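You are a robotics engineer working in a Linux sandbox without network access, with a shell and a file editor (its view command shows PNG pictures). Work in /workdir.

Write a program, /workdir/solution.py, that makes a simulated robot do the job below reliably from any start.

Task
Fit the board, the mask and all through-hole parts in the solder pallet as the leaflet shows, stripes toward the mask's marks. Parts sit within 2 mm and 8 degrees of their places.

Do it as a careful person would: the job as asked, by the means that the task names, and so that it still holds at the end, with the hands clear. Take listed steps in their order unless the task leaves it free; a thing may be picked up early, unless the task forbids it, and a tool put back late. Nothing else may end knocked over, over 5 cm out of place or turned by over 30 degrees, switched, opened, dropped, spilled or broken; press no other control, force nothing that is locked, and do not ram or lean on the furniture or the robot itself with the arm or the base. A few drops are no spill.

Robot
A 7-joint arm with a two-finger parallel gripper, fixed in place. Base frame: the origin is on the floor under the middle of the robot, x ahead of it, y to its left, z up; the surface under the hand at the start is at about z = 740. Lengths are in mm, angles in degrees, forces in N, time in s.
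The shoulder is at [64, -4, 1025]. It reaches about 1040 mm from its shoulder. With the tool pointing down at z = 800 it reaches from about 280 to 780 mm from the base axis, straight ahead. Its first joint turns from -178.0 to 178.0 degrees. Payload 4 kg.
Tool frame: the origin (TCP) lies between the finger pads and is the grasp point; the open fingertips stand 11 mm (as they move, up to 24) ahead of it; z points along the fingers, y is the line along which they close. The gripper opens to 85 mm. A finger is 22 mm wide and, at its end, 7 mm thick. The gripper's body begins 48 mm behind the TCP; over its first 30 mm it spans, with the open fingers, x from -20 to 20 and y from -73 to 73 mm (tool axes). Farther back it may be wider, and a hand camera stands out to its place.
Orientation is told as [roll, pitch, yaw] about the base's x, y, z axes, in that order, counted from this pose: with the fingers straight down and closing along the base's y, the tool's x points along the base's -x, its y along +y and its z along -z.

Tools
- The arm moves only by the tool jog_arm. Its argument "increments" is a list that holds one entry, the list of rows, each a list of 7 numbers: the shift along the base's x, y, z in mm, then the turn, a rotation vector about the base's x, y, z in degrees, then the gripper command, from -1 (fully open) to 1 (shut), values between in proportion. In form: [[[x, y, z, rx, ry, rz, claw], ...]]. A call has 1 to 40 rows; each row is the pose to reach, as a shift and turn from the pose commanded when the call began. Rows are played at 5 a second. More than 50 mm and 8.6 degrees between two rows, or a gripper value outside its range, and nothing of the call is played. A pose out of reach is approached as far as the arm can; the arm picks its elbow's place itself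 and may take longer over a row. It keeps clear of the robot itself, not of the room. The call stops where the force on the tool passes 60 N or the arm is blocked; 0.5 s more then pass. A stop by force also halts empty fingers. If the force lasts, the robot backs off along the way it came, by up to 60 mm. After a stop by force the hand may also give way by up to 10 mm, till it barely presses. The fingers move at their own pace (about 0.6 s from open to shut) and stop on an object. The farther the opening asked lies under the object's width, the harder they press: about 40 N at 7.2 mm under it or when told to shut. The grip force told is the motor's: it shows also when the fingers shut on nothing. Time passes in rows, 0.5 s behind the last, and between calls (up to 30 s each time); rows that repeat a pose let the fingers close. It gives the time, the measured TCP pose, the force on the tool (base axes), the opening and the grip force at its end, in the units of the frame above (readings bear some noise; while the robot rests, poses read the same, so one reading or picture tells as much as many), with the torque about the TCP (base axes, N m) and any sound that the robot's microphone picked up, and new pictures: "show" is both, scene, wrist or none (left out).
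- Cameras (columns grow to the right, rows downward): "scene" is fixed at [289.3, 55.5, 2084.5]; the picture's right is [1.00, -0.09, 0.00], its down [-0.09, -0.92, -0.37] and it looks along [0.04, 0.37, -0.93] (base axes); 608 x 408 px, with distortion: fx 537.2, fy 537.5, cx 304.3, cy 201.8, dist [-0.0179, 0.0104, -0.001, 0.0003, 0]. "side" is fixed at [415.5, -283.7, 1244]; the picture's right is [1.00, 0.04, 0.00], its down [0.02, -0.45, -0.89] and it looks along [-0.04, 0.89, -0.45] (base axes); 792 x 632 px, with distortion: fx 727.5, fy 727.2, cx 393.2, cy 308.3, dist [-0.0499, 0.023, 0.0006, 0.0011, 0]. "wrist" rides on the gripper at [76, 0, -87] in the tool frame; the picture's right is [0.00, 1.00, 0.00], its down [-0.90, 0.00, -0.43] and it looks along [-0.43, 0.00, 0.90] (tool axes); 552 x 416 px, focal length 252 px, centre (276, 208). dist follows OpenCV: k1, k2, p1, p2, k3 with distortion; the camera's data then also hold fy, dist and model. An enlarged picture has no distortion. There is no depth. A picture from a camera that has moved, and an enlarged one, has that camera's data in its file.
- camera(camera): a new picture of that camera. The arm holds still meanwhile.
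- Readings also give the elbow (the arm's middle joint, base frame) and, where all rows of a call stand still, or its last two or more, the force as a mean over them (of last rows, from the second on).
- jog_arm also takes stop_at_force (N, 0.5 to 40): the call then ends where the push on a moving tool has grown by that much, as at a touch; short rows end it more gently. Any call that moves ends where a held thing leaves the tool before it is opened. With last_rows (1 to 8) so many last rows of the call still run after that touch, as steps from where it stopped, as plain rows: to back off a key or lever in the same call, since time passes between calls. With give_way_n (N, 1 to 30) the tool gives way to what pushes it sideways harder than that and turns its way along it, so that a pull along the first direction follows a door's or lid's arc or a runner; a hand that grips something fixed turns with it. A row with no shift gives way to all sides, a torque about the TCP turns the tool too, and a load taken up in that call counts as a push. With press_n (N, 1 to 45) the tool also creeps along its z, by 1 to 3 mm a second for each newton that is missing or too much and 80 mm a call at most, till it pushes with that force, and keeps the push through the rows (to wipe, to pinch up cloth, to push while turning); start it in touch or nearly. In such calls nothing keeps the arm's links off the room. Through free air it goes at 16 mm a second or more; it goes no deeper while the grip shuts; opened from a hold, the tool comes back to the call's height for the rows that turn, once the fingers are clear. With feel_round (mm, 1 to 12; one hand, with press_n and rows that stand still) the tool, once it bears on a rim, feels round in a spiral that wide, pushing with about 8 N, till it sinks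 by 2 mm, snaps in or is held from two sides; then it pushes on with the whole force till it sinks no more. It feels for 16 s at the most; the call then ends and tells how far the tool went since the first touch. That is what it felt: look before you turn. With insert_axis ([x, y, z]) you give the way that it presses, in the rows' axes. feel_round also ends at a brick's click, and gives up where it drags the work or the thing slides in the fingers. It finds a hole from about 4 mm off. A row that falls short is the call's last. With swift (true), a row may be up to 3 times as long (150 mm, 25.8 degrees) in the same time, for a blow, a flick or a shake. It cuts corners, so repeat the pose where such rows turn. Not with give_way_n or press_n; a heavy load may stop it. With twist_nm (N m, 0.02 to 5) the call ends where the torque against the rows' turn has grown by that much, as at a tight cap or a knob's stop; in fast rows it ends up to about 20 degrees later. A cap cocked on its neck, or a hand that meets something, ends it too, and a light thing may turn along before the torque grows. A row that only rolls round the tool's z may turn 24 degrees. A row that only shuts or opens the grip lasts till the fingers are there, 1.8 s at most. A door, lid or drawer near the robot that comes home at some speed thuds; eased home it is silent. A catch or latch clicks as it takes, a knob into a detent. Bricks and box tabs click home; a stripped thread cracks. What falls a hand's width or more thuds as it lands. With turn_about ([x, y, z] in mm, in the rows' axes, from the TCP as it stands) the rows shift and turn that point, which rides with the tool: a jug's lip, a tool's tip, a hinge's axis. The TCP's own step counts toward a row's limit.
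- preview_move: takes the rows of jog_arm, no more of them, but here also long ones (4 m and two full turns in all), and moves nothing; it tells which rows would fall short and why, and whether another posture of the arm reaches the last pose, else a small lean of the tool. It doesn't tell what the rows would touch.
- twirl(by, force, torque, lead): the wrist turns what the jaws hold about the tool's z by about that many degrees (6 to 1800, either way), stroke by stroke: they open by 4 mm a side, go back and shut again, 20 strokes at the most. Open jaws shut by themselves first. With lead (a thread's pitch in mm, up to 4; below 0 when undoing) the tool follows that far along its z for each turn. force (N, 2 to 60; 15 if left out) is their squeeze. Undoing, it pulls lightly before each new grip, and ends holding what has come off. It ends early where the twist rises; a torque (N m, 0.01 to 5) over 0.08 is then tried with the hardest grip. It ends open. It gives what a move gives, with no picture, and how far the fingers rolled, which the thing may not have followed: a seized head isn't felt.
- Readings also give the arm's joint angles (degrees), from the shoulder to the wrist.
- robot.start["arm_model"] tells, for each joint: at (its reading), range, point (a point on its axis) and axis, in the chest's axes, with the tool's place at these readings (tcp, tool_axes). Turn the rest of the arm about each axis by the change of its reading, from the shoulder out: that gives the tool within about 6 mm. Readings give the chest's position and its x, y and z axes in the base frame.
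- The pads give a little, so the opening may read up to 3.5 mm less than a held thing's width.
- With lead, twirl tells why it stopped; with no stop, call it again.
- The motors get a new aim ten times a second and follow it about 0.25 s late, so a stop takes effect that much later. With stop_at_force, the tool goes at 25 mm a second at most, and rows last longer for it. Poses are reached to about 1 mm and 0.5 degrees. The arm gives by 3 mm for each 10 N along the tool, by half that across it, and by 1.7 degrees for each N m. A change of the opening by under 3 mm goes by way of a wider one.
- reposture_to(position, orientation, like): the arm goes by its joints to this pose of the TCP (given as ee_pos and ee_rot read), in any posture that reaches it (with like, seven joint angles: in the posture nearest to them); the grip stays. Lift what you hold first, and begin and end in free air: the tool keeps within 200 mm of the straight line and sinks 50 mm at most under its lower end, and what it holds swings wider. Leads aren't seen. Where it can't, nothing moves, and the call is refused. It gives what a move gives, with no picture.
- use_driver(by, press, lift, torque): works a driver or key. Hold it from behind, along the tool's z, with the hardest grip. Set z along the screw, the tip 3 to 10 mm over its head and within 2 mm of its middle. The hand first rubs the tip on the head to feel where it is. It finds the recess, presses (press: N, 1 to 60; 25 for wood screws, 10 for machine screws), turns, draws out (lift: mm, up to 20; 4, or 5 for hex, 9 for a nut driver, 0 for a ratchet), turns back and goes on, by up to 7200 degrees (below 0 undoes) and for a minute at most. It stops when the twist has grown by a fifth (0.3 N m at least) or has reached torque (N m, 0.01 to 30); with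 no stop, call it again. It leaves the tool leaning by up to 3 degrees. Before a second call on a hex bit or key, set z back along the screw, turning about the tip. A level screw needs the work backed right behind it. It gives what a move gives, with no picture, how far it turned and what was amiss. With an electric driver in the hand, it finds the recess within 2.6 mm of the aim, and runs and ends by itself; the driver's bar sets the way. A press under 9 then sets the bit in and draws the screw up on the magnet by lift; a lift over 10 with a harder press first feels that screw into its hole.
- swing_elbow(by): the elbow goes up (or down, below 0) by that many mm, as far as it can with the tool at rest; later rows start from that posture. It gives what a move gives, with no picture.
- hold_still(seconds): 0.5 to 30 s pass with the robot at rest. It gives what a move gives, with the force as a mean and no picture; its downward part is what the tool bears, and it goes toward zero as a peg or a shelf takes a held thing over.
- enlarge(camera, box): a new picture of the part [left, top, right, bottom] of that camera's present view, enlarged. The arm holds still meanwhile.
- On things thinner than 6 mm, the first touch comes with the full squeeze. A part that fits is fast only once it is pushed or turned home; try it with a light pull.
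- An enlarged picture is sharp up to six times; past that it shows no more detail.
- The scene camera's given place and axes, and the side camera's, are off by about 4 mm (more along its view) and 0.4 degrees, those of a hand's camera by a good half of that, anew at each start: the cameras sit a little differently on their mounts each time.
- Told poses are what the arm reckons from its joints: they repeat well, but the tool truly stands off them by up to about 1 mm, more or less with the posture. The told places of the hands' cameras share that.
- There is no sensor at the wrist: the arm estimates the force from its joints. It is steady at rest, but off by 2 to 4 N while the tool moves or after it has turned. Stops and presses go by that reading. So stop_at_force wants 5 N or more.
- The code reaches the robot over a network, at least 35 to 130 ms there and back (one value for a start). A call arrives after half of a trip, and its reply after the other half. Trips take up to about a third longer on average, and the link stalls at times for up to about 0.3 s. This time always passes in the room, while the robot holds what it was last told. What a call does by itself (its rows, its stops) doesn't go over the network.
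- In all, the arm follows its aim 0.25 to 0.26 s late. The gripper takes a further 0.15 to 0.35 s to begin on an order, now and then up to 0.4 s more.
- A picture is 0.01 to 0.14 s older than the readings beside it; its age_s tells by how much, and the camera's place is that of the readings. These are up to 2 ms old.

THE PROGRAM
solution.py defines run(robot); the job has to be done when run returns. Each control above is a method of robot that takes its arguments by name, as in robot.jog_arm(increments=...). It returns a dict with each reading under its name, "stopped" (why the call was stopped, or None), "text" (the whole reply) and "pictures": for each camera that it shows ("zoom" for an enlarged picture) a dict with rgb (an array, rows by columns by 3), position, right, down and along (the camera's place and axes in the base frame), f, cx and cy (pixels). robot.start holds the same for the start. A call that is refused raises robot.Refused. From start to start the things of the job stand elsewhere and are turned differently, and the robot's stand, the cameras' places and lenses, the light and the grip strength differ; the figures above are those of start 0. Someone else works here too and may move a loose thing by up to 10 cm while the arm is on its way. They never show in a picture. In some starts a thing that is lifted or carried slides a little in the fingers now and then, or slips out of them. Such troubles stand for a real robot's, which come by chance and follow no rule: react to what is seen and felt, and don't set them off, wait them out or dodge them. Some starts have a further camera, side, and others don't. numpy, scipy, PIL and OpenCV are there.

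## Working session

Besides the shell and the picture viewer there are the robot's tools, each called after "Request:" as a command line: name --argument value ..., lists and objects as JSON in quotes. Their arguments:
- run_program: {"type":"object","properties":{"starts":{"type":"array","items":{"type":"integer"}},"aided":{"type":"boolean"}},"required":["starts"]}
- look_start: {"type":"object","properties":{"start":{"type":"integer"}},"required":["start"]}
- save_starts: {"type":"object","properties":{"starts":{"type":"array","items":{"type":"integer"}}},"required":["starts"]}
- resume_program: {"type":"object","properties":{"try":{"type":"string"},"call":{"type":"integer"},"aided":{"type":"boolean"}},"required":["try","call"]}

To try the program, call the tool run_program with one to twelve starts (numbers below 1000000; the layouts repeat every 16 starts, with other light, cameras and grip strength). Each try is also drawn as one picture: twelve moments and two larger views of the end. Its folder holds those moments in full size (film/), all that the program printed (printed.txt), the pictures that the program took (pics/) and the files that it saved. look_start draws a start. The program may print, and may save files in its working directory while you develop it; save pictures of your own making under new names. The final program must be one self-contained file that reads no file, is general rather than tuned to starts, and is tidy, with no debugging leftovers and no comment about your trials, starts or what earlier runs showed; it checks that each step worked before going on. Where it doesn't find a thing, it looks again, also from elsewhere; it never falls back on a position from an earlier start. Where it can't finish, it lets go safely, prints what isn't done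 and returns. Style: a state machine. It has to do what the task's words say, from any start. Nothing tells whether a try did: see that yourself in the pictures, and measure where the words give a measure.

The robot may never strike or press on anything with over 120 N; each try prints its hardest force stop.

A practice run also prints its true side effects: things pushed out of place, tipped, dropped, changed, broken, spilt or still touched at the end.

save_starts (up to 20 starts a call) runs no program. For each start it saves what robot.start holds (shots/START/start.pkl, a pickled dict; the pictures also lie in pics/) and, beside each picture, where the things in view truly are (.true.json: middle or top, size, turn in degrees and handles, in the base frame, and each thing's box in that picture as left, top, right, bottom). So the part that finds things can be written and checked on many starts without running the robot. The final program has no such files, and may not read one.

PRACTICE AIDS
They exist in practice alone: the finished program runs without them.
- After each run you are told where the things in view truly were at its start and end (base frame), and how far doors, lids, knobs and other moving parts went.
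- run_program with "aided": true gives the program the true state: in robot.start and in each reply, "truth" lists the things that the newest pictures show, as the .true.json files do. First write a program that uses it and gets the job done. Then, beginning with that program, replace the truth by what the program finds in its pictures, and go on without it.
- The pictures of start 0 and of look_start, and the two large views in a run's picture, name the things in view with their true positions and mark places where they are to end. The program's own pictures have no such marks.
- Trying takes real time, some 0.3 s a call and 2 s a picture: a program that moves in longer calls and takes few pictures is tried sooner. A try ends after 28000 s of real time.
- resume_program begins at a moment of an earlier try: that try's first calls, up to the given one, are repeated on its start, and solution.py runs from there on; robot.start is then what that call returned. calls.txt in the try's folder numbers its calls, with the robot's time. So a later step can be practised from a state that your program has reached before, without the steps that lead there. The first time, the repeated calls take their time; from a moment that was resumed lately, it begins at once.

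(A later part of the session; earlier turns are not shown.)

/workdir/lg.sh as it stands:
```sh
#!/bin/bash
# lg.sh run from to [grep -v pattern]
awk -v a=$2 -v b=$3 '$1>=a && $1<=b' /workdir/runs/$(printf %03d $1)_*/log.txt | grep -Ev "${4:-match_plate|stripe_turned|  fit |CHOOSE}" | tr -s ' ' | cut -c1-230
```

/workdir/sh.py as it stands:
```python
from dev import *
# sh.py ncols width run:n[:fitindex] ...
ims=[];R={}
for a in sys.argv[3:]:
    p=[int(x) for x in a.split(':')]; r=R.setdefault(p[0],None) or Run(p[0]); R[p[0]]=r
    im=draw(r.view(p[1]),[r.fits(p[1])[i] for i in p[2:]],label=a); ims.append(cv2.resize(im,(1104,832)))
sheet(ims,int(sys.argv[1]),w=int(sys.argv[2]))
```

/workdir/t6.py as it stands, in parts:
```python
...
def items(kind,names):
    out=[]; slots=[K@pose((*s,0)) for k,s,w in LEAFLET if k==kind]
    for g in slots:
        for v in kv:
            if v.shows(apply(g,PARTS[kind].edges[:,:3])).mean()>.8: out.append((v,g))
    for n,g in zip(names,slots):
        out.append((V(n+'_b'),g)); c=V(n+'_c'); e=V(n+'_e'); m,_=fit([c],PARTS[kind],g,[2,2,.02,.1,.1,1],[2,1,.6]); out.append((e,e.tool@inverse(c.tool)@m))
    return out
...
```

View /workdir/v/a.png

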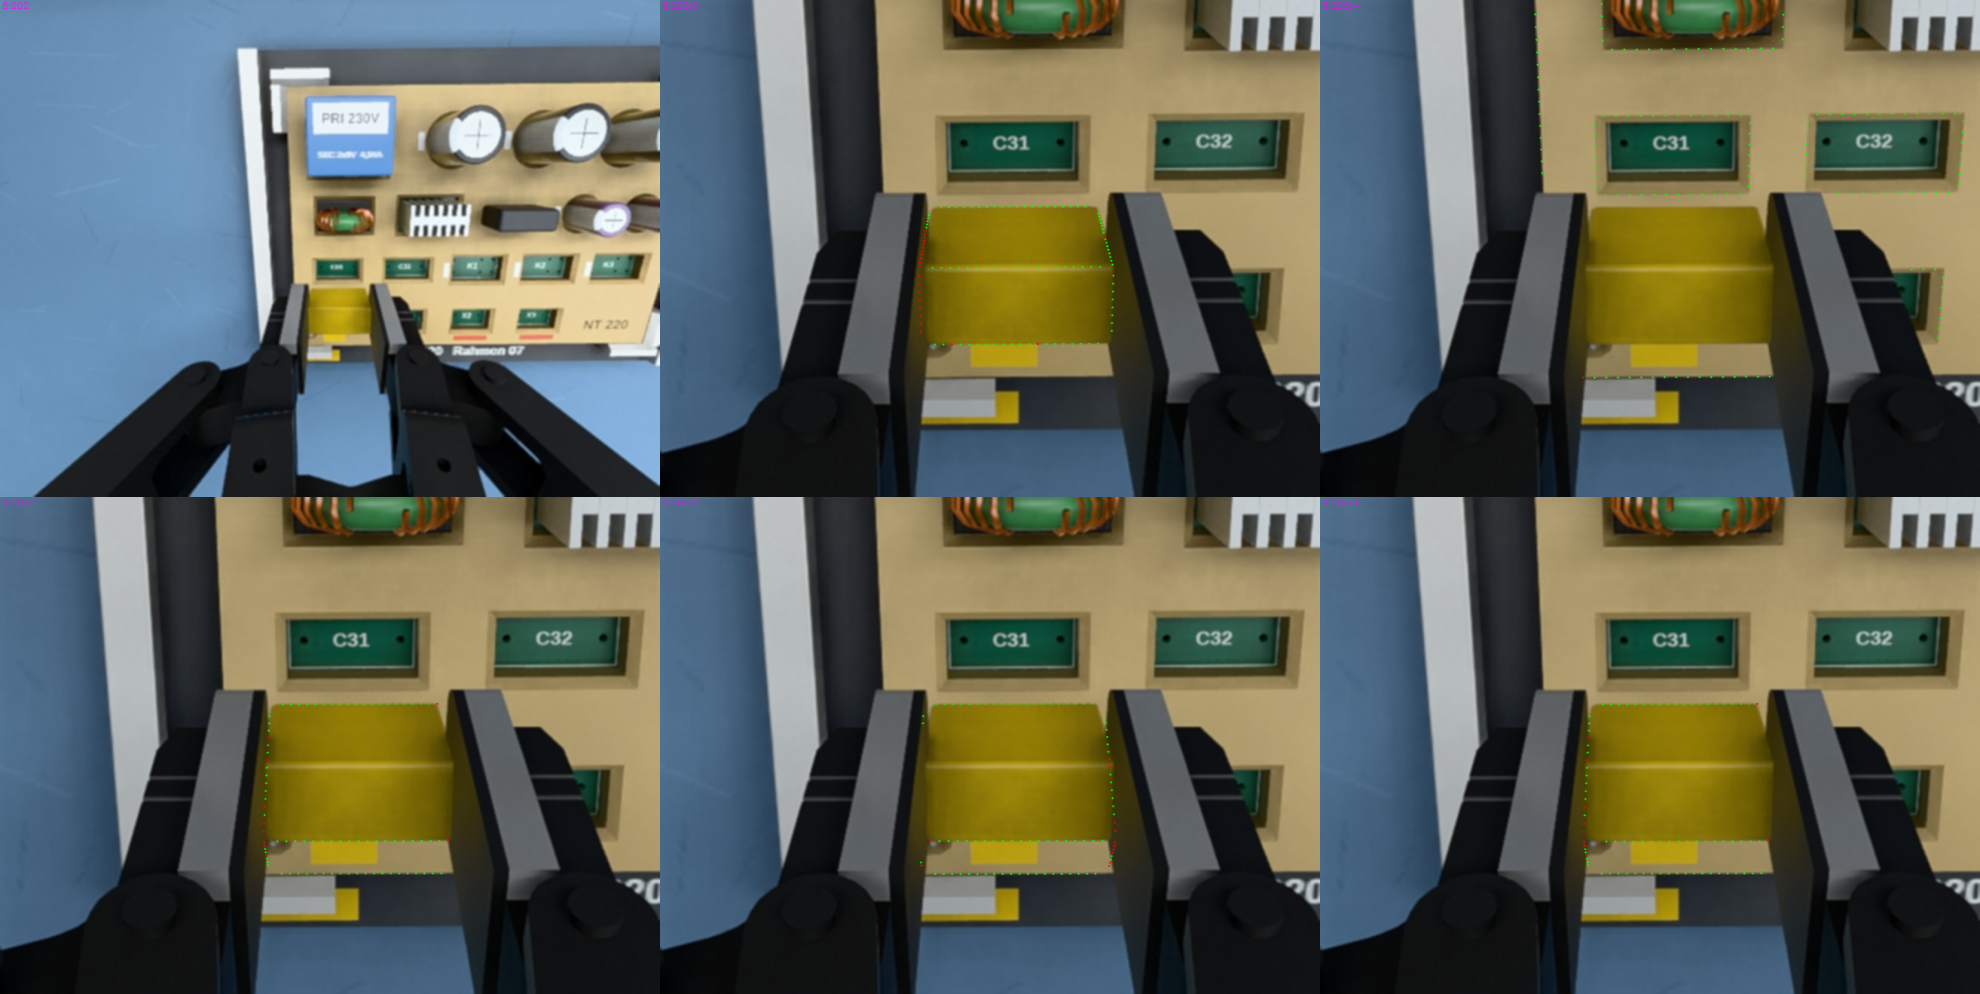

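```bash
cd /workdir && grep -E "in_hand|height_left" runs/008_*/log.txt | tr -s ' ' | cut -c1-200; for n in 66 98 162; do ./lg.sh 8 $((n-6)) $n 'match_plate|stripe_turned|mask'; done; python3 sh.py 3 660 8:66:-2 8:98:-2 8:162:-2 8:66:0 8:98:0 8:162:0
```

```text
 30 in_hand board = [308.49 609.38 795.46] [ 0.27 -0.05 -49.86] slid [0.25 0.66 0.67] [-0.06 0.03 0.16] 
 33 height_left = -0.07 
 48 in_hand mask = [307.96 609.84 795.51] [ 0.11 0.27 -49.43] slid [-0.57 -0.1 0.31] [0.14 0.31 0.07] 
 51 height_left = -0.17 
 66 in_hand transformer = [343.53 741.37 798.08] [ 0.51 0.18 -50.15] slid [-0.84 0.43 1.24] [-0. 0.58 0.2 ] 
 69 height_left = -0.18 
 82 in_hand large capacitor = [379.5 698.67 799.22] [ -0.14 0. -49.84] slid [-0.01 0.63 0.01] [ 0. -0.04 -0.06] 
 85 height_left = 1.40 
 98 in_hand large capacitor = [408.98 663.3 798.95] [ -0.5 -0.33 -49.78] slid [-0.71 -0.03 1.16] [ 0.02 -0.71 0.17] 
101 height_left = 4.27 
105 in_hand large capacitor = [409.26 664.39 799.92] [ 0. 0.07 -49.86] slid [-0.07 0.04 -0.05] [-0.03 0.14 0.11] 
108 height_left = 4.54 
112 in_hand large capacitor = [409.99 664.69 799.54] [ 0.2 0.12 -50. ] slid [-0.04 -0.31 -0.04] [-0.06 0.2 0.02] 
115 height_left = -0.30 
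128 in_hand large capacitor = [439.7 629.04 799.64] [ -0.08 0.04 -49.72] slid [-0.01 0.51 0. ] [ 0. -0.05 -0.1 ] 
131 height_left = 1.20 
145 in_hand purple capacitor = [399. 615.38 799.95] [ 0.05 0.03 -49.11] slid [ 0. -0.05 0.01] [ 0.05 -0.04 -0.51] 
148 height_left = 0.88 
162 in_hand purple capacitor = [419.95 588.32 797.83] [ 0.8 0.64 -49.38] slid [-1.58 -0.05 1.7 ] [-0.04 0.92 -0.1 ] 
165 height_left = 3.66 
169 in_hand purple capacitor = [420.55 590.16 799.72] [ -0.17 -0.19 -49.38] slid [ 0.42 -0.24 0.02] [-0.03 -0.26 -0.02] 
172 height_left = -0.91 
186 in_hand ring choke = [311.78 717.76 800.17] [ -0.08 0. -49.61] slid [-0.01 0.13 -0.01] [ 0. 0.01 -0.01] 
189 height_left = 0.84 
203 in_hand film capacitor = [287.99 702.16 805.4 ] [ 37.28 -0.05 -49.85] slid [-0.52 0.55 -3.96] [-0.01 37.19 0.03] 
 60 fit transformer = ([572.22 455.09 749.78] [ 0.03 0. -68.91], 0.99) d [-0.11 -0.14 -0.05] [0.01 0. 0.18] 
 60 confirm transformer = True 
 61 jog 4 [ 0. 0. 0. -0. 0. -0. 1.] -> [562.8, 451.1, 785.4] [0.2, 25.2, -159.2] F [1.1, -1.1, 2.8] w 40.8 j7 -19 t 120.2 
 61 == CARRY 2 transformer t 120.2
 62 jog 5 [ 0. 0. 8. -0. 0. -0. 1.] -> [563.2, 451.0, 793.7] [0.2, 25.2, -159.2] F [-1.9, 0.6, 0.2] w 40.8 j7 -19 t 121.8 
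 63 jog 22 [-227.1 283.7 41.3 -0.1 -0.2 19. 1. ] -> [336.0, 734.9, 834.2] [0.1, 25.0, -140.3] F [0.8, -0.6, 0.4] w 40.8 j7 -32 t 126.8 
 64 jog 3 [ 0. 0. 0. 0. -0. 0. 1.] -> [335.8, 734.9, 835.2] [0.1, 25.1, -140.3] F [0.5, -0.4, 1.9] w 40.8 j7 -32 t 127.9 
 64 == ALIGN 2 transformer t 127.9
 66 fit transformer = ([343.53 741.37 798.08] [ 0.51 0.18 -50.15], 0.99) d [ 0.41 -0.08 -1.48] [ 0.58 0.08 -0.18] 
 66 fit transformer = ([343.53 741.37 798.06] [ 0.52 0.17 -50.15], 0.99) d [ 0.4 -0.03 0.51] [ 0.58 0.08 -0.18] 
 66 fit transformer = ([344.69 742.34 798.1 ] [ 3.3 0.1 -50.06], 0.81) d [ 0.4 -0.37 0.16] [-0.64 0.03 -0.11] 
 66 fit transformer = ([343.52 741.37 798.06] [ 0.5 0.18 -50.15], 0.99) d [0.42 2.2 0.2 ] [ 4.57 0.07 -0.17] 
 66 fit transformer = ([343.41 741.62 799.55] [ 0.01 0.15 -50.15], 0.89) d [ 0.14 -0.02 -0. ] [ 0.08 0.06 -0.18] 
 66 in_hand transformer = [343.53 741.37 798.08] [ 0.51 0.18 -50.15] slid [-0.84 0.43 1.24] [-0. 0.58 0.2 ] 
 66 track_pallet transformer = True 
 66 == INSERT 2 transformer t 127.9
 92 jog 10 [ 0.2 -1.2 -35.1 0. 0. -0.1 0.1] 14 -> [537.9, 381.4, 787.1] [0.2, 15.1, -128.8] F [0.3, 2.1, -0.3] w 36.9 j7 20 t 174.0 
 93 fit large capacitor = ([541.49 385.22 749.85] [ 0.01 0. -63.7 ], 0.91) d [ 0.2 -0.06 -0.01] [ 0. -0. 5.37] 
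 93 confirm large capacitor = True 
 94 jog 4 [ 0. 0. 0. -0. -0. 0. 1.] -> [537.9, 381.5, 787.1] [0.2, 15.1, -128.8] F [0.3, 1.9, -1.5] w 24.8 j7 20 t 176.1 
 94 == CARRY 4 large capacitor t 176.1
 95 jog 5 [ 0. 0. 8. -0. -0. 0. 1.] -> [538.2, 381.8, 795.1] [0.2, 15.1, -128.8] F [0.3, 0.6, -1.2] w 24.8 j7 20 t 177.6 
 96 jog 22 [-130.9 278. 41.8 -0. -0.2 19.6 1. ] -> [407.0, 659.1, 837.5] [0.3, 15.2, -109.3] F [-0.4, 1.3, -1.6] w 24.8 j7 11 t 182.6 
 96 == ALIGN 4 large capacitor t 182.6
 98 fit large capacitor = ([408.98 663.3 798.95] [ -0.5 -0.33 -49.6 ], 0.83) d [ 0.26 -0.55 -1.31] [-0.64 -0.3 0.02] 
 98 fit large capacitor = ([406.03 654.22 795.7 ] [-11.32 -6.68 -49.01], 0.73) d [-1.76 3.33 -0.52] [5.87 3.37 0.19] 
 98 fit large capacitor = ([408.97 663.24 798.76] [ -0.47 -0.3 -49.6 ], 0.81) d [-0.24 0.3 1.58] [-0.61 -0.28 0.02] 
 98 fit large capacitor = ([403.24 646.8 799.55] [-24.92 -13.93 -46.64], 0.63) d [ 0.01 0. -1.48] [-0.38 -0.22 -0. ] 
 98 fit large capacitor = ([409.34 663.82 800.24] [ 0.07 -0.1 -49.59], 0.73) d [ 0.09 0.07 -0.02] [-0.07 -0.07 0.03] 
 98 in_hand large capacitor = [408.98 663.3 798.95] [ -0.5 -0.33 -49.78] slid [-0.71 -0.03 1.16] [ 0.02 -0.71 0.17] 
 98 track_pallet large capacitor = True 
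 98 == INSERT 4 large capacitor t 182.6
156 fit purple capacitor = ([630.92 303.78 749.85] [ -0. -0.01 -69.18], 0.98) d [ 0.19 0.36 -0.01] [-0. -0.01 -0.03] 
156 confirm purple capacitor = True 
157 jog 4 [ 0. 0. 0. 0. -0. -0. 1.] -> [629.3, 302.2, 786.1] [0.0, 5.0, -129.0] F [0.6, -0.2, 2.4] w 18.0 j7 27 t 279.8 
157 == CARRY 7 purple capacitor t 279.8
158 jog 5 [ 0. 0. 8. 0. -0. -0. 1.] -> [628.8, 302.1, 794.2] [0.0, 5.0, -129.0] F [0.4, 0.8, 0.4] w 18.0 j7 27 t 281.4 
159 jog 22 [-209.8 285.1 41.8 0. 0. 19.8 1. ] -> [419.3, 587.3, 835.4] [-0.2, 5.1, -109.2] F [-1.0, 0.3, 0.3] w 18.0 j7 14 t 286.4 
160 jog 2 [ 0. 0. 0. 0. -0. 0. 1.] -> [419.5, 587.3, 835.9] [-0.2, 5.1, -109.2] F [-0.5, -0.2, 1.0] w 18.0 j7 14 t 287.3 
160 == ALIGN 7 purple capacitor t 287.3
162 fit purple capacitor = ([420.02 588.76 798.85] [ 0.31 0.37 -49.47], 0.94) d [ 0.27 -0.71 -0.8 ] [0.33 0.15 0.01] 
162 fit purple capacitor = ([419.95 588.32 797.83] [ 0.8 0.64 -49.46], 0.97) d [-0.21 0.27 1.94] [-2.64 -1.59 0.05] 
162 fit purple capacitor = ([419.99 588.54 798.37] [ 0.5 0.45 -49.47], 0.97) d [-0.4 0.53 0.67] [0.52 0.24 0.01] 
162 fit purple capacitor = ([419.41 586.87 793.48] [ 4.83 3.12 -49.38], 0.76) d [-0.65 0.99 2.17] [-2.07 -1.13 0. ] 
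162 fit purple capacitor = ([420.03 589.53 799.68] [ 0. 0.25 -49.49], 0.88) d [-0.31 -0.21 0.02] [ 0.02 0.03 -0.01] 
162 in_hand purple capacitor = [419.95 588.32 797.83] [ 0.8 0.64 -49.38] slid [-1.58 -0.05 1.7 ] [-0.04 0.92 -0.1 ] 
162 track_pallet purple capacitor = True 
162 == INSERT 7 purple capacitor t 287.3
```

View /workdir/v/a.png

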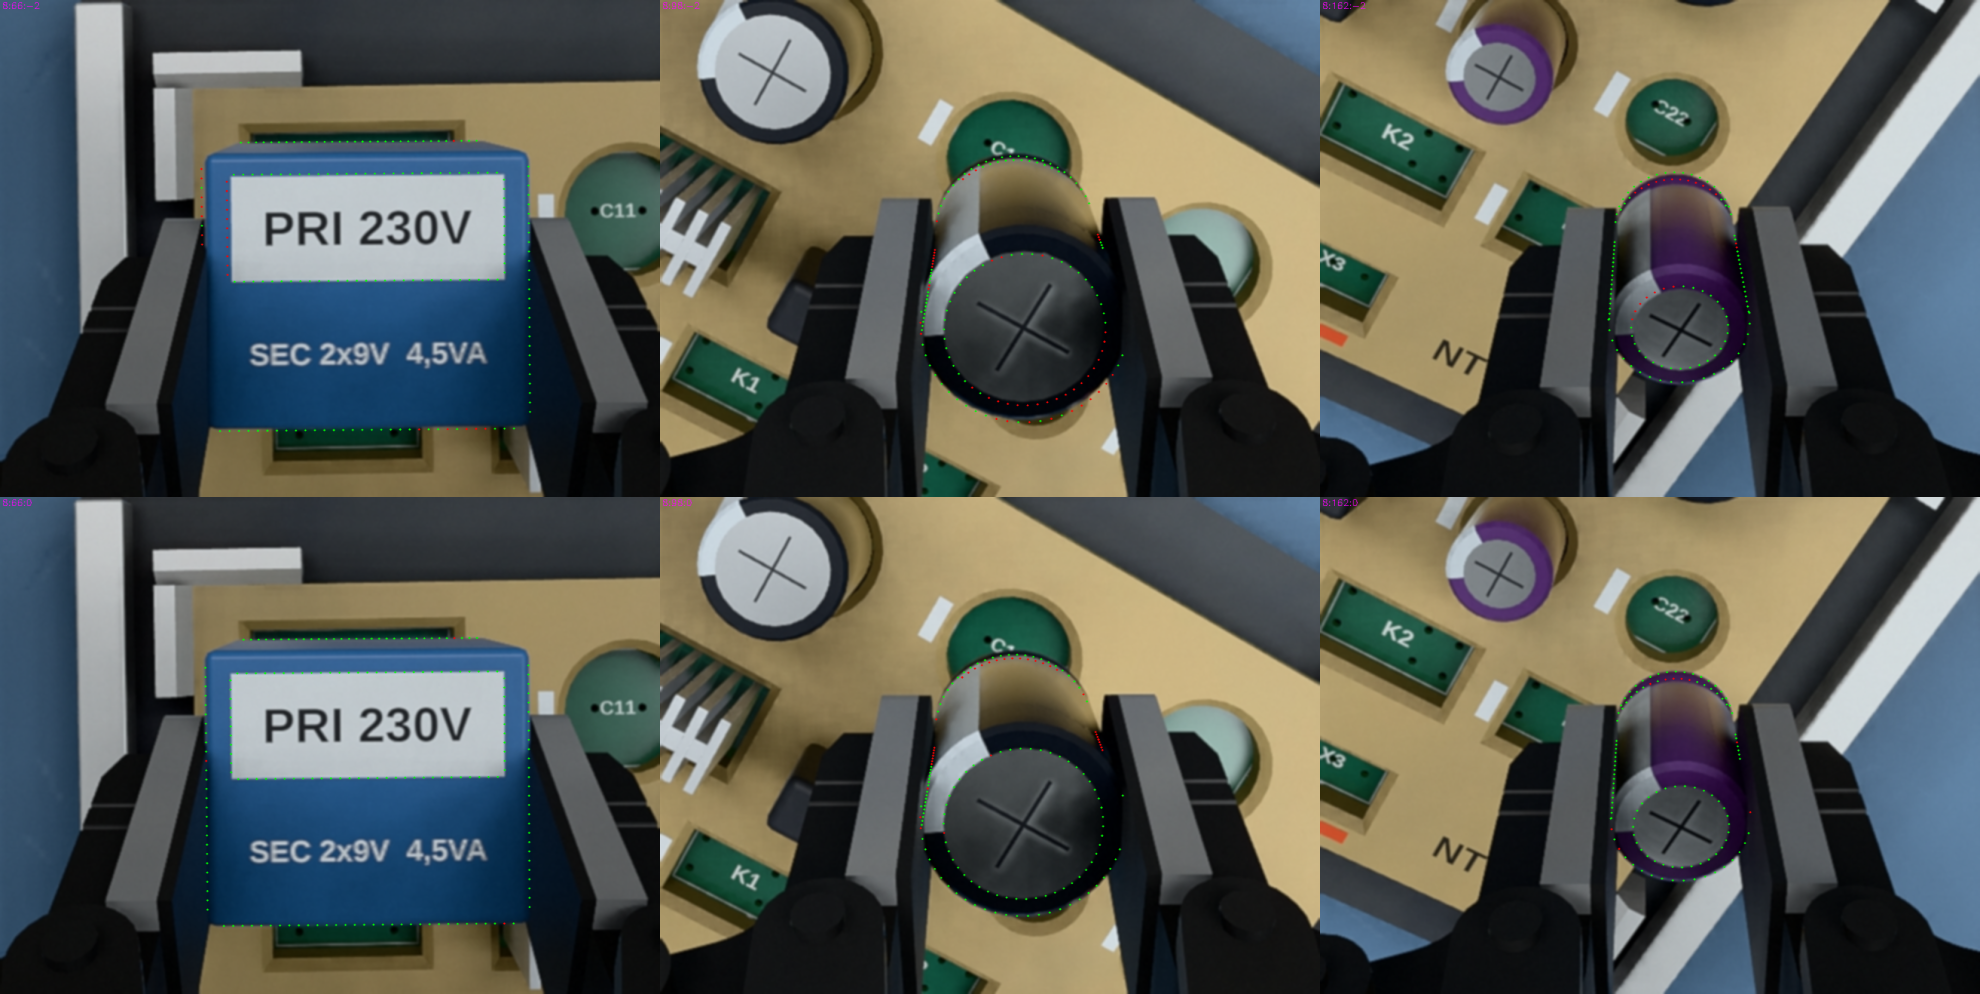

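```bash
cd /workdir && ./lg.sh 8 98 117; ./lg.sh 8 162 174; ./lg.sh 8 83 86; ./lg.sh 8 129 132; ./lg.sh 8 14 22 'stripe|match'
```

```text
 98 in_hand large capacitor = [408.98 663.3 798.95] [ -0.5 -0.33 -49.78] slid [-0.71 -0.03 1.16] [ 0.02 -0.71 0.17] 
 98 track_pallet large capacitor = True 
 98 == INSERT 4 large capacitor t 182.6
 99 jog 5 [ 0. 0.5 1.2 0.6 -0.3 0.2 1. ] -> [407.2, 659.8, 838.4] [0.2, 15.7, -109.3] F [0.2, 1.8, -3.3] w 24.8 j7 11 t 184.6 
100 jog 9 [ 0. 0. -32.9 0. -0. 0. 1. ] 14 -> [407.7, 659.6, 805.5] [0.2, 15.7, -109.4] F [-0.5, -1.1, 2.0] w 24.8 j7 11 t 187.0 
101 jog 11 [ 0. 0. -17. -0. 0. 0. 1.] 18 -> [407.6, 659.6, 794.7] [0.2, 16.0, -109.4] F [-0.4, -3.5, 7.7] w 24.8 j7 11 t 189.8 
101 height_left = 4.27 
101 == CARRY 4 large capacitor t 189.8
102 jog 5 [ 0. 0. 8. -0. 0. 0. 1.] -> [407.5, 660.1, 796.0] [0.2, 15.7, -109.4] F [0.4, 0.3, 0.8] w 24.8 j7 11 t 191.3 
103 jog 7 [ 0. 0. 41.9 0. 0. 0. 1. ] -> [407.2, 659.9, 838.4] [0.2, 15.7, -109.3] F [-0.3, 2.4, -0.4] w 24.8 j7 11 t 193.3 
103 == ALIGN 4 large capacitor t 193.3
105 in_hand large capacitor = [409.26 664.39 799.92] [ 0. 0.07 -49.86] slid [-0.07 0.04 -0.05] [-0.03 0.14 0.11] 
105 track_pallet large capacitor = True 
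105 == INSERT 4 large capacitor t 193.3
106 jog 4 [ 0.2 -0.1 -0. -0.1 0. 0.1 1. ] -> [407.1, 659.9, 838.3] [0.2, 15.7, -109.3] F [-0.7, 1.6, 0.1] w 24.8 j7 11 t 195.3 
107 jog 9 [ 0.1 -0. -32.8 -0. -0. 0. 1. ] 14 -> [407.7, 659.8, 805.2] [0.2, 15.7, -109.4] F [0.2, -1.9, -0.2] w 24.8 j7 11 t 197.6 
108 jog 11 [ 0. 0. -17. -0. 0. 0. 1.] 18 -> [408.1, 659.6, 795.0] [0.2, 15.9, -109.3] F [-1.1, -3.6, 8.1] w 24.8 j7 11 t 200.4 
108 height_left = 4.54 
108 == CARRY 4 large capacitor t 200.4
109 jog 5 [ 0. 0. 8. -0. 0. 0. 1.] -> [408.1, 660.3, 796.4] [0.2, 15.7, -109.4] F [0.5, -1.0, 0.6] w 24.8 j7 11 t 202.0 
110 jog 7 [ 0. 0. 41.8 -0. 0. 0. 1. ] -> [408.2, 660.1, 838.0] [0.2, 15.7, -109.4] F [1.6, 0.7, 0.2] w 24.8 j7 11 t 204.0 
110 == ALIGN 4 large capacitor t 204.0
112 in_hand large capacitor = [409.99 664.69 799.54] [ 0.2 0.12 -50. ] slid [-0.04 -0.31 -0.04] [-0.06 0.2 0.02] 
112 track_pallet large capacitor = True 
112 == INSERT 4 large capacitor t 204.0
113 jog 5 [ 0.1 0.1 0. -0.2 0.1 0.1 1. ] -> [408.2, 660.0, 837.7] [0.2, 15.7, -108.9] F [1.7, 0.5, 0.8] w 24.8 j7 11 t 205.9 
114 jog 9 [ -0.1 -0. -32.7 -0. 0. -0. 1. ] 14 -> [407.2, 659.9, 805.0] [0.2, 15.7, -108.9] F [-1.1, -0.1, -0.4] w 24.8 j7 11 t 208.3 
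115 jog 11 [ 0. 0. -17. 0. -0. 0. 1.] 18 -> [408.0, 659.5, 790.2] [0.2, 15.6, -108.9] F [-0.7, -2.4, 3.1] w 24.8 j7 11 t 211.1 
115 height_left = -0.30 
115 == RELEASE 4 large capacitor t 211.1
116 jog 3 [ 0.3 -0.3 1.7 0.1 -0. 0.2 1. ] -> [407.9, 659.4, 790.2] [0.2, 15.7, -108.9] F [0.3, -0.2, -0.6] w 24.8 j7 11 t 212.2 
117 jog 4 [ 0. 0. 0. -0. 0. -0. 0.3] -> [408.0, 659.4, 790.2] [0.2, 15.7, -108.9] F [-0.1, 0.9, -0.5] w 28.8 j7 11 t 214.0 
162 in_hand purple capacitor = [419.95 588.32 797.83] [ 0.8 0.64 -49.38] slid [-1.58 -0.05 1.7 ] [-0.04 0.92 -0.1 ] 
162 track_pallet purple capacitor = True 
162 == INSERT 7 purple capacitor t 287.3
163 jog 5 [ 1. 1.9 1.9 -0.9 0.3 -0.1 1. ] -> [420.5, 589.2, 838.0] [0.0, 4.1, -109.2] F [0.5, 0.9, 0.4] w 18.0 j7 13 t 289.3 
164 jog 9 [ 0. 0. -32.7 -0. 0. -0. 1. ] 14 -> [420.6, 589.4, 805.3] [0.0, 4.1, -109.2] F [-1.3, -2.4, 1.4] w 18.0 j7 13 t 291.7 
165 jog 11 [ 0. 0. -17. 0. 0. -0. 1.] 18 -> [420.3, 588.9, 793.9] [0.0, 4.2, -109.2] F [-0.8, -0.9, 4.1] w 18.0 j7 13 t 294.4 
165 height_left = 3.66 
165 == CARRY 7 purple capacitor t 294.4
166 jog 5 [ 0. 0. 8. 0. 0. -0. 1.] -> [420.4, 589.6, 796.6] [0.0, 4.1, -109.2] F [-0.1, 0.9, -3.5] w 18.0 j7 13 t 296.0 
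167 jog 7 [ 0. 0. 41.7 0. -0. -0. 1. ] -> [420.3, 589.4, 837.8] [0.0, 4.1, -109.2] F [-1.4, 2.4, -2.1] w 18.0 j7 13 t 298.0 
167 == ALIGN 7 purple capacitor t 298.0
169 in_hand purple capacitor = [420.55 590.16 799.72] [ -0.17 -0.19 -49.38] slid [ 0.42 -0.24 0.02] [-0.03 -0.26 -0.02] 
169 track_pallet purple capacitor = True 
169 == INSERT 7 purple capacitor t 298.0
170 jog 5 [-0.1 -0.7 0. 0.3 -0. -0.1 1. ] -> [419.9, 588.8, 837.7] [0.0, 4.1, -109.2] F [0.7, 2.0, -1.1] w 18.0 j7 13 t 300.0 
171 jog 9 [ 0.1 -0. -32.6 0.1 -0. -0. 1. ] 14 -> [420.1, 588.6, 805.1] [0.0, 4.1, -109.2] F [-0.3, -1.1, -0.7] w 18.0 j7 13 t 302.4 
172 jog 11 [ 0. 0. -17. 0. -0. 0. 1.] 18 -> [420.2, 588.4, 789.3] [0.0, 4.2, -109.2] F [-0.2, 0.6, 2.9] w 18.0 j7 13 t 305.1 
172 height_left = -0.91 
172 == RELEASE 7 purple capacitor t 305.1
173 jog 3 [-0.2 -0.2 1.1 -0.2 -0. 0.2 1. ] -> [420.2, 588.4, 789.3] [0.0, 4.1, -109.2] F [-0.2, 1.7, 1.2] w 18.0 j7 13 t 306.3 
174 jog 4 [ 0. 0. 0. -0. -0. -0. 0.5] -> [420.2, 588.4, 789.3] [0.0, 4.1, -109.2] F [0.2, 0.8, 0.5] w 21.6 j7 13 t 307.9 
 83 jog 5 [-0.4 0.3 0.1 0. -0. -0.2 1. ] -> [377.2, 692.6, 837.5] [0.0, 20.2, -109.8] F [0.9, -1.3, -0.5] w 24.8 j7 8 t 156.8 
 84 jog 9 [ -0. 0.1 -33.1 0. -0. 0. 1. ] 14 -> [377.4, 692.9, 803.8] [-0.1, 20.2, -109.8] F [-2.9, 0.1, -1.3] w 24.8 j7 8 t 159.2 
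 85 jog 11 [ 0. 0. -17. -0. 0. 0. 1.] 18 -> [377.4, 693.1, 790.3] [0.0, 20.3, -109.8] F [-0.5, -0.9, 4.4] w 24.8 j7 8 t 162.0 
 85 height_left = 1.40 
 85 == RELEASE 3 large capacitor t 162.0
 86 jog 3 [ 0.3 -0. 3.4 0. 0.1 -0.1 1. ] -> [377.4, 693.1, 790.3] [0.0, 20.2, -109.8] F [0.1, 1.3, 0.7] w 24.8 j7 8 t 163.2 
129 jog 5 [-0.1 0.3 0. 0. -0. 0. 1. ] -> [437.8, 624.0, 837.2] [-0.1, 15.0, -109.9] F [0.5, 1.9, 1.5] w 24.8 j7 14 t 233.2 
130 jog 9 [ -0. 0.1 -32.7 0. -0. 0. 1. ] 14 -> [438.2, 624.1, 804.7] [-0.1, 15.0, -109.9] F [-1.3, -1.2, -0.2] w 24.8 j7 14 t 235.5 
131 jog 11 [ 0. 0. -17. -0. -0. 0. 1.] 18 -> [437.5, 624.4, 790.8] [-0.1, 15.1, -109.9] F [-0.3, -0.5, 4.8] w 24.8 j7 14 t 238.3 
131 height_left = 1.20 
131 == RELEASE 5 large capacitor t 238.3
132 jog 3 [-0.3 0.1 3.2 0.1 0.1 -0.2 1. ] -> [437.5, 624.4, 790.8] [-0.1, 15.0, -109.9] F [1.0, 0.8, 1.2] w 24.8 j7 14 t 239.5 
 14 jog 17 [ 30.3 80.9 38. -9.7 32.1 -60.4 -1. ] -> [327.0, 646.7, 891.9] [-9.5, -3.6, 135.4] F [3.9, -0.5, 4.4] w 85.2 j7 -90 t 32.9 
 15 fit pallet = ([354.5 647.96 744.22] [ 0.28 0.24 -49.49], 0.84) d [ 1.1 -0.44 0.25] [0.28 0.24 0.07] 
 15 mount_error pallet = ([-3.63 -2.26 4.21] [ 0.05 -0.02 0.11], [357.62 651.3 740.33] [ 0. 0. -49.66], 0.38) 
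 15 calibrate = True 2.3s
 16 jog 16 [ 136.3 -330. -27.2 -8.3 -22. 60.2 -1. ] -> [463.4, 317.3, 865.8] [-6.7, 18.6, -163.2] F [4.3, 0.2, 3.8] w 85.2 j7 10 t 37.3 
 17 fit tray = ([533.35 356.76 740.8 ] [ 0.15 0.09 -69.01], 0.94) d [ 0.48 -0.72 0.8 ] [ 0.15 0.09 -0.01] 
 17 fit tray = ([533.35 356.76 740.8 ] [ -0.15 -0.09 110.99], 0.94) d [0.23 0.16 0.8 ] [-0.15 -0.09 0.24] 
 17 fit tray = ([533.42 356.86 740.86] [ 0. 0. -69.01], 0.94) d [-0.06 0.1 0.06] [ 0. 0. -0.] 
 17 locate_plate tray = True 0.8s
 17 == CHOOSE None t 37.3
 17 == LOCATE 0 board t 37.3
 19 jog 22 [-450.6 360.8 2.2 3.5 7.2 33.3 -1. ] -> [12.5, 677.1, 867.5] [-13.5, 14.9, -131.9] F [2.6, -0.2, 4.4] w 85.2 j7 -26 t 43.4 
 20 jog 1 [ 0. 0. 0. -0. 0. 0. -1.] -> [12.7, 677.2, 867.6] [-13.5, 14.9, -131.9] F [3.0, -0.1, 3.8] w 85.2 j7 -26 t 44.2 
 21 fit board = ([ 32.64 736.6 740.87] [ 0.13 0.24 -42.54], 0.93) d [ 0.58 -0.67 0.87] [0.13 0.24 0.21] 
 21 fit board = ([ 32.6 736.63 740.9 ] [ -0.16 -0.18 137.45], 0.85) d [-0.32 0.67 0.9 ] [-0.16 -0.18 0.45] 
 21 fit board = ([ 32.52 736.77 740.98] [ 0. 0. -42.57], 0.91) d [-0.2 0.04 0.1 ] [ 0. 0. -0.03] 
 21 locate_plate board = True 1.0s
 21 == APPROACH 0 board t 44.2
 21 choose_grip board = Grip [-32. 0.09 31.57] [ 0. 25. -90.] 30 42 
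 22 jog 7 [ -3.7 81. -44.9 -1.1 -16.4 -5.4 0. ] -> [8.4, 758.1, 822.8] [-0.2, 24.9, -132.3] F [3.1, -0.9, 4.4] w 42.0 j7 -45 t 47.0 
```

```bash
cd /workdir && python3 - <<'E'
import json,glob
f=glob.glob('shots/1/pics/*scene*.true.json')[0]
d=json.load(open(f))
for t in (d if isinstance(d,list) else d.get('things',d)): print(t)
E
cat runs/008_start1/printed.txt | head -20; ls runs/008_start1; cat tune.py
```

```text
{'name': 'black solder pallet', 'centre': [357.0, 650.0, 751.0], 'size': [270.0, 190.0, 23.0], 'yaw': -50.0, 'tilt': 0, 'foot_top_z': [740.0, 763.0], 'box': [256, 114, 359, 216]}
{'name': 'green power board', 'centre': [33.0, 735.0, 754.0], 'size': [220.0, 150.0, 28.0], 'yaw': -43.0, 'tilt': 0, 'foot_top_z': [740.0, 767.0], 'box': [150, 112, 219, 172]}
{'name': 'beige placing mask', 'centre': [167.0, 874.0, 754.0], 'size': [220.0, 150.0, 29.0], 'yaw': -40.0, 'tilt': 0, 'foot_top_z': [740.0, 768.0], 'box': [193, 70, 277, 141]}
{'name': 'blue transformer', 'centre': [572.0, 454.0, 762.0], 'size': [41.0, 35.0, 34.0], 'yaw': -69.0, 'tilt': 0, 'foot_top_z': [745.0, 779.0], 'box': [378, 207, 397, 227]}
{'name': 'large black capacitor', 'centre': [521.0, 435.0, 765.0], 'size': [25.0, 25.0, 40.0], 'yaw': -69.0, 'tilt': 0, 'foot_top_z': [745.0, 785.0], 'box': [366, 220, 376, 231]}
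{'name': 'large black capacitor', 'centre': [541.0, 384.0, 765.0], 'size': [25.0, 25.0, 40.0], 'yaw': -69.0, 'tilt': 0, 'foot_top_z': [745.0, 785.0], 'box': [375, 237, 387, 248]}
{'name': 'large black capacitor', 'centre': [560.0, 334.0, 765.0], 'size': [25.0, 25.0, 40.0], 'yaw': -69.0, 'tilt': 0, 'foot_top_z': [745.0, 785.0], 'box': [385, 255, 397, 266]}
{'name': 'purple capacitor', 'centre': [615.0, 342.0, 761.0], 'size': [18.0, 18.0, 32.0], 'yaw': -69.0, 'tilt': 0, 'foot_top_z': [745.0, 777.0], 'box': [405, 251, 415, 260]}
{'name': 'purple capacitor', 'centre': [630.0, 303.0, 761.0], 'size': [18.0, 18.0, 32.0], 'yaw': -69.0, 'tilt': 0, 'foot_top_z': [745.0, 777.0], 'box': [414, 265, 423, 273]}
{'name': 'upright ring choke', 'centre': [596.0, 391.0, 764.0], 'size': [30.0, 18.0, 37.0], 'yaw': -69.0, 'tilt': 0, 'foot_top_z': [745.0, 783.0], 'box': [393, 233, 406, 246]}
{'name': 'yellow film capacitor', 'centre': [579.0, 285.0, 758.0], 'size': [26.0, 12.0, 25.0], 'yaw': -69.0, 'tilt': 0, 'foot_top_z': [745.0, 770.0], 'box': [396, 273, 406, 283]}
{'name': 'yellow film capacitor', 'centre': [540.0, 270.0, 758.0], 'size': [26.0, 12.0, 25.0], 'yaw': -69.0, 'tilt': 0, 'foot_top_z': [745.0, 770.0], 'box': [383, 280, 392, 291]}
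{'name': 'black power relay', 'centre': [482.0, 420.0, 758.0], 'size': [29.0, 15.0, 26.0], 'yaw': -69.0, 'tilt': 0, 'foot_top_z': [745.0, 771.0], 'box': [352, 227, 363, 239]}
{'name': 'black power relay', 'centre': [501.0, 369.0, 758.0], 'size': [29.0, 15.0, 26.0], 'yaw': -69.0, 'tilt': 0, 'foot_top_z': [745.0, 771.0], 'box': [361, 243, 373, 257]}
{'name': 'black power relay', 'centre': [521.0, 319.0, 758.0], 'size': [29.0, 15.0, 26.0], 'yaw': -69.0, 'tilt': 0, 'foot_top_z': [745.0, 771.0], 'box': [371, 261, 383, 274]}
{'name': 'grey screw terminal', 'centre': [445.0, 405.0, 757.0], 'size': [23.0, 13.0, 24.0], 'yaw': -69.0, 'tilt': 0, 'foot_top_z': [745.0, 769.0], 'box': [340, 234, 349, 245]}
Not fitted: film capacitor, film capacitor, relay, relay, relay, screw terminal, screw terminal, screw terminal
4 appro grasp carry align inser carry align inser carry align inser relea verif
7 appro grasp carry align inser carry align inser relea verif
9 appro grasp carry align inser give_
calls 204 t 359.0 real 333 cpu 18
calls.txt
film
film.png
log.txt
pics
printed.txt
rec.pkl
solution.py
from dev import *
def tune(build,G,items,reaches=(1.5,1,.8,.6,.6),free=(1,1,.3,.2,.2,1),verbose=True):
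    K=list(G); x=np.array([G[k] for k in K],float); x0=x.copy(); poses=[m for v,m in items]; n=len(K); N=n+6*len(items)
    for R in reaches:
        sh=build(dict(zip(K,x))); shs=[build(dict(zip(K,x+1e-5*e))) for e in np.eye(n)]
        H=np.zeros((N,N)); b=np.zeros(N); res=[]
        for i,((v,m0),m) in enumerate(zip(items,poses)):
            P,nr,w=v.contour(sh,m); W=apply(m,P); px=v.project(W); mid=apply(m,sh.middle); sc=v.scale(mid); o,s=v.nearest_edges(px,nr,R*sc); o=o/sc
            J=np.zeros((len(P),N))
            for k,s2 in enumerate(shs):
                P2=v.contour(s2,m)[0]
                if len(P2)==len(P): J[:,k]=np.clip(dot(v.project(apply(m,P2))-px,nr)/1e-5/sc,-3,3)
            pull=np.stack([dot(v.project(W+.01*e)-px,nr) for e in (X,Y,Z)],1)/.01/sc
            sl=slice(n+6*i,n+6*i+6); J[:,sl]=np.hstack([pull,np.radians(np.cross(W-mid,pull))])
            t=w*s/(1+(o/(.5*R))**2)**2*4; H+=(J.T*t)@J; b+=(J.T*t)@o
            st=np.diag(1/np.array(free,float)**2)*10; H[sl,sl]+=st; b[sl]-=st@np.r_[mid-apply(m0,sh.middle),turn_of(m@inverse(m0))]; res.append(((s>0)&(abs(o)<.3)).mean())
        H[:n,:n]+=np.eye(n)*.3; b[:n]-=.3*(x-x0); d=np.linalg.solve(H,b); x+=d[:n]
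        poses=[pose(e[:3])@turned(m,e[3:],apply(m,sh.middle)) for m,e in zip(poses,d[n:].reshape(-1,6))]
    print({k:round(float(a),2) for k,a in zip(K,x)},np.round(res,2))
    if verbose:
        for (v,m0),m in zip(items,poses): print('   ',S(inverse(m0)@m))
    return build(dict(zip(K,x))),poses
d3='runs/003_start0'
if __name__=='__main__':
  def pal(g):
    s=Shape((270,190,10),2.5); top=10
    s.frame(0,g['wy'],top,g['wl'],g['ww'],135,45,1); s.mark(g['mx'],g['my'],top,g['ml'],g['mw'],YELLOW)
    for a in (-1,1):
        s.line((-120,g['o']*a,top),(120,g['o']*a,top),a*Y+Z,45,0,0)
        s.block(g['rx']*a,0,top,(g['rw'],g['rl'],g['rh']),WHITE,.5,0,feet=False)
        for t in (-1,1):
            x,y,z=(110.3+g['gw'])*a,(75.3+g['gw'])*t,top+g['gh']
            s.line((x,54*t,z),(x,75*t,z),a*X+Z,45,0,0); s.line((88*a,y,z),(x,y,z),t*Y+Z,45,0,0)
            for cx,cy,l,w in ((113.8,64.3,7,22),(102.6,78.8,29.4,7)): s.solids.append((np.array([cx*a,cy*t,top+6]),np.array([l,w,12])/2,False))
    return s
  P=pose((341.1,606.7,740),-46.6*Z); vs=[V(n,d3) for n in 'pal0 pal1 pal2 pal3 palq0 palq1 palq2 palq3 palo0 palo1'.split()]
  sh,ps=tune(pal,dict(wy=3,wl=196,ww=132,mx=-100.2,my=-89,ml=34.8,mw=8.4,o=95,rx=130.5,rw=10,rl=189,rh=6.1,gw=7,gh=13),[(v,P) for v in vs],(2,1.5,1,.8,.6,.6))
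  sheet([draw(v,[(sh,p)]) for v,p in zip(vs,ps)][1:],3,w=660)
```

```bash
cd /workdir && sed -n 98,104p runs/008_start1/calls.txt | cut -c1-150; cat > solution.py <<'E'
def run(robot):
    s=robot.start; print(s['ee_pos'],s['ee_rot'],s['force'],s['t'])
    r=robot.jog_arm(increments=[[[0,0,0,0,0,0,1]]*2],press_n=10,feel_round=2,insert_axis=[0,0,-1])
    print({k:v for k,v in r.items() if k not in('pictures','text','chest axes','chest position','elbow','joint angles','truth')})
    r=robot.jog_arm(increments=[[[0,0,0,0,0,0,1]]*3]); print(r['ee_pos'],r['force'])
    r=robot.jog_arm(increments=[[[0,0,10,0,0,0,1]]*3]); print(r['ee_pos'],r['force'])
    for dx,dy,yaw in ((1.5,0,0),(0,-1.5,0),(0,0,6),(0,0,-6),(0,-.5,3),(0,-.5,-3),(-1.5,0,0),(0,1,0)):
        p=r['ee_pos']; q=r['ee_rot']; d=[407.6+dx-p[0],659.3+dy-p[1],805-p[2],0,0,-109.3+yaw-q[2],1]
        r=robot.jog_arm(increments=[[[x/2 for x in d[:6]]+[1]]+[d]*3])
        r=robot.jog_arm(increments=[[[0,0,-min(2*i,17),0,0,0,1] for i in range(1,12)]],stop_at_force=18); print((dx,dy,yaw),r['ee_pos'],r['ee_rot'][2],r['force'],r['t'])
        if r['ee_pos'][2]>792:
            r=robot.jog_arm(increments=[[[0,0,0,0,0,0,1]]*2],press_n=10,feel_round=2,insert_axis=[0,0,-1])
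            print('  ',r['ee_pos'],r['force'],r['t'],r['stopped'],{k:v for k,v in r.items() if k not in s and k not in('stopped',)})
        r=robot.jog_arm(increments=[[[0,0,min(4*i,16),0,0,0,1] for i in range(1,7)]])
E
```

```text
98 182.8 s enlarge
99 184.6 s jog_arm
100 187.0 s jog_arm
101 189.8 s jog_arm
102 191.3 s jog_arm
103 193.3 s jog_arm
104 193.4 s camera
```

Request:
resume_program --try "008_start1" --call 101

```text
start 1: the program ran to its end; ended at 265 s after 31 calls; force stops 0; side effects: psu large can is still touched; picture: runs/009_start1/film.png
truly, at the start (base frame, mm): black solder pallet middle [357.0, 650.0, 751.0], turned -50.0 degrees; green power board middle [33.0, 735.0, 754.0], turned -43.0 degrees; beige placing mask middle [167.0, 874.0, 754.0], turned -40.0 degrees; blue transformer middle [572.0, 454.0, 762.0], turned -69.0 degrees; large black capacitor middle [521.0, 435.0, 765.0], turned -69.0 degrees; large black capacitor middle [541.0, 384.0, 765.0], turned -69.0 degrees; large black capacitor middle [560.0, 334.0, 765.0], turned -69.0 degrees; purple capacitor middle [615.0, 342.0, 761.0], turned -69.0 degrees; purple capacitor middle [630.0, 303.0, 761.0], turned -69.0 degrees; upright ring choke middle [596.0, 391.0, 764.0], turned -69.0 degrees; yellow film capacitor middle [579.0, 285.0, 758.0], turned -69.0 degrees; yellow film capacitor middle [540.0, 270.0, 758.0], turned -69.0 degrees; black power relay middle [482.0, 420.0, 758.0], turned -69.0 degrees; black power relay middle [501.0, 369.0, 758.0], turned -69.0 degrees; black power relay middle [521.0, 319.0, 758.0], turned -69.0 degrees; grey screw terminal middle [445.0, 405.0, 757.0], turned -69.0 degrees
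truly, at the end (base frame, mm): black solder pallet middle [357.0, 650.0, 751.0], turned -50.0 degrees; green power board middle [357.0, 650.0, 764.0], turned -50.0 degrees; beige placing mask middle [357.0, 650.0, 766.0], turned -50.0 degrees; blue transformer middle [343.0, 741.0, 765.0], turned -50.0 degrees; large black capacitor middle [379.0, 698.0, 768.0], turned -50.0 degrees; large black capacitor middle [409.0, 663.0, 785.0], turned -50.0 degrees; large black capacitor middle [560.0, 334.0, 765.0], turned -69.0 degrees; purple capacitor middle [615.0, 342.0, 761.0], turned -69.0 degrees; purple capacitor middle [630.0, 303.0, 761.0], turned -69.0 degrees; upright ring choke middle [596.0, 391.0, 764.0], turned -69.0 degrees; yellow film capacitor middle [579.0, 285.0, 758.0], turned -69.0 degrees; yellow film capacitor middle [540.0, 270.0, 758.0], turned -69.0 degrees; black power relay middle [482.0, 420.0, 758.0], turned -69.0 degrees; black power relay middle [501.0, 369.0, 758.0], turned -69.0 degrees; black power relay middle [521.0, 319.0, 758.0], turned -69.0 degrees; grey screw terminal middle [445.0, 405.0, 757.0], turned -69.0 degrees
[408.0, 659.5, 794.8] [0.2, 16.0, -109.4] [-0.4, -3.5, 7.7] 189.8
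{'stopped': 'stopped in row 2: it sank and bears again, or is held from two sides; the commanded pose is now the measured one', 't': 192.0, 'ee_pos': [407.2, 658.7, 789.5], 'ee_rot': [0.2, 16.2, -109.3], 'force': [-0.3, 0.4, 1.5], 'mean force': [-1.41, -0.84, 7.01], 'torque': [0.11, -0.11, 0.19], 'width': 24.8, 'grip_force': 24.2, "joints allow a turn about the tool's z of": [210.0, -190.0], 'the tool went since the first touch': [-0.7, -1.1, -5.1], 'stopped in row 2': 'it sank and bears again, or is held from two sides; the commanded pose is now the measured one'}
[407.2, 658.7, 789.5] [-0.2, 0.9, 0.7]
[407.3, 658.6, 799.5] [-0.1, 0.1, 0.3]
(1.5, 0, 0) [408.6, 659.4, 794.5] -109.3 [-2.9, -6.0, 8.6] 198.5
   [407.6, 658.1, 789.3] [-0.3, 0.7, 1.1] 200.7 stopped in row 2: it sank and bears again, or is held from two sides; the commanded pose is now the measured one {'the tool went since the first touch': [-0.7, -1.6, -5.2], 'stopped in row 2': 'it sank and bears again, or is held from two sides; the commanded pose is now the measured one'}
(0, -1.5, 0) [407.8, 658.3, 789.3] -109.3 [0.7, 1.6, 0.9] 206.7
(0, 0, 6) [408.1, 659.2, 793.6] -103.3 [-0.7, -4.2, 7.0] 212.6
   [407.5, 658.5, 788.7] [-0.8, -2.7, 8.1] 229.4 None {'the tool went since the first touch': [-0.6, -0.6, -4.9]}
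(0, 0, -6) [407.7, 660.0, 793.6] -115.1 [-0.7, -3.7, 7.4] 235.3
   [407.1, 658.0, 788.5] [0.3, 0.4, 1.7] 237.6 stopped in row 2: it sank and bears again, or is held from two sides; the commanded pose is now the measured one {'the tool went since the first touch': [-0.6, -1.8, -5.3], 'stopped in row 2': 'it sank and bears again, or is held from two sides; the commanded pose is now the measured one'}
(0, -0.5, 3) [408.2, 658.8, 791.9] -106.3 [-0.6, -1.7, 3.7] 243.6
(0, -0.5, -3) [407.9, 658.3, 788.4] -112.4 [1.6, -0.8, -0.8] 249.5
(-1.5, 0, 0) [407.0, 658.7, 788.4] -109.2 [0.5, -3.0, -0.1] 255.4
(0, 1, 0) [407.9, 660.3, 794.1] -109.2 [-3.9, -5.6, 8.4] 261.4
   [406.9, 658.4, 788.5] [-2.3, -1.4, 2.2] 263.6 stopped in row 2: it sank and bears again, or is held from two sides; the commanded pose is now the measured one {'the tool went since the first touch': [-1.1, -1.9, -5.8], 'stopped in row 2': 'it sank and bears again, or is held from two sides; the commanded pose is now the measured one'}
```

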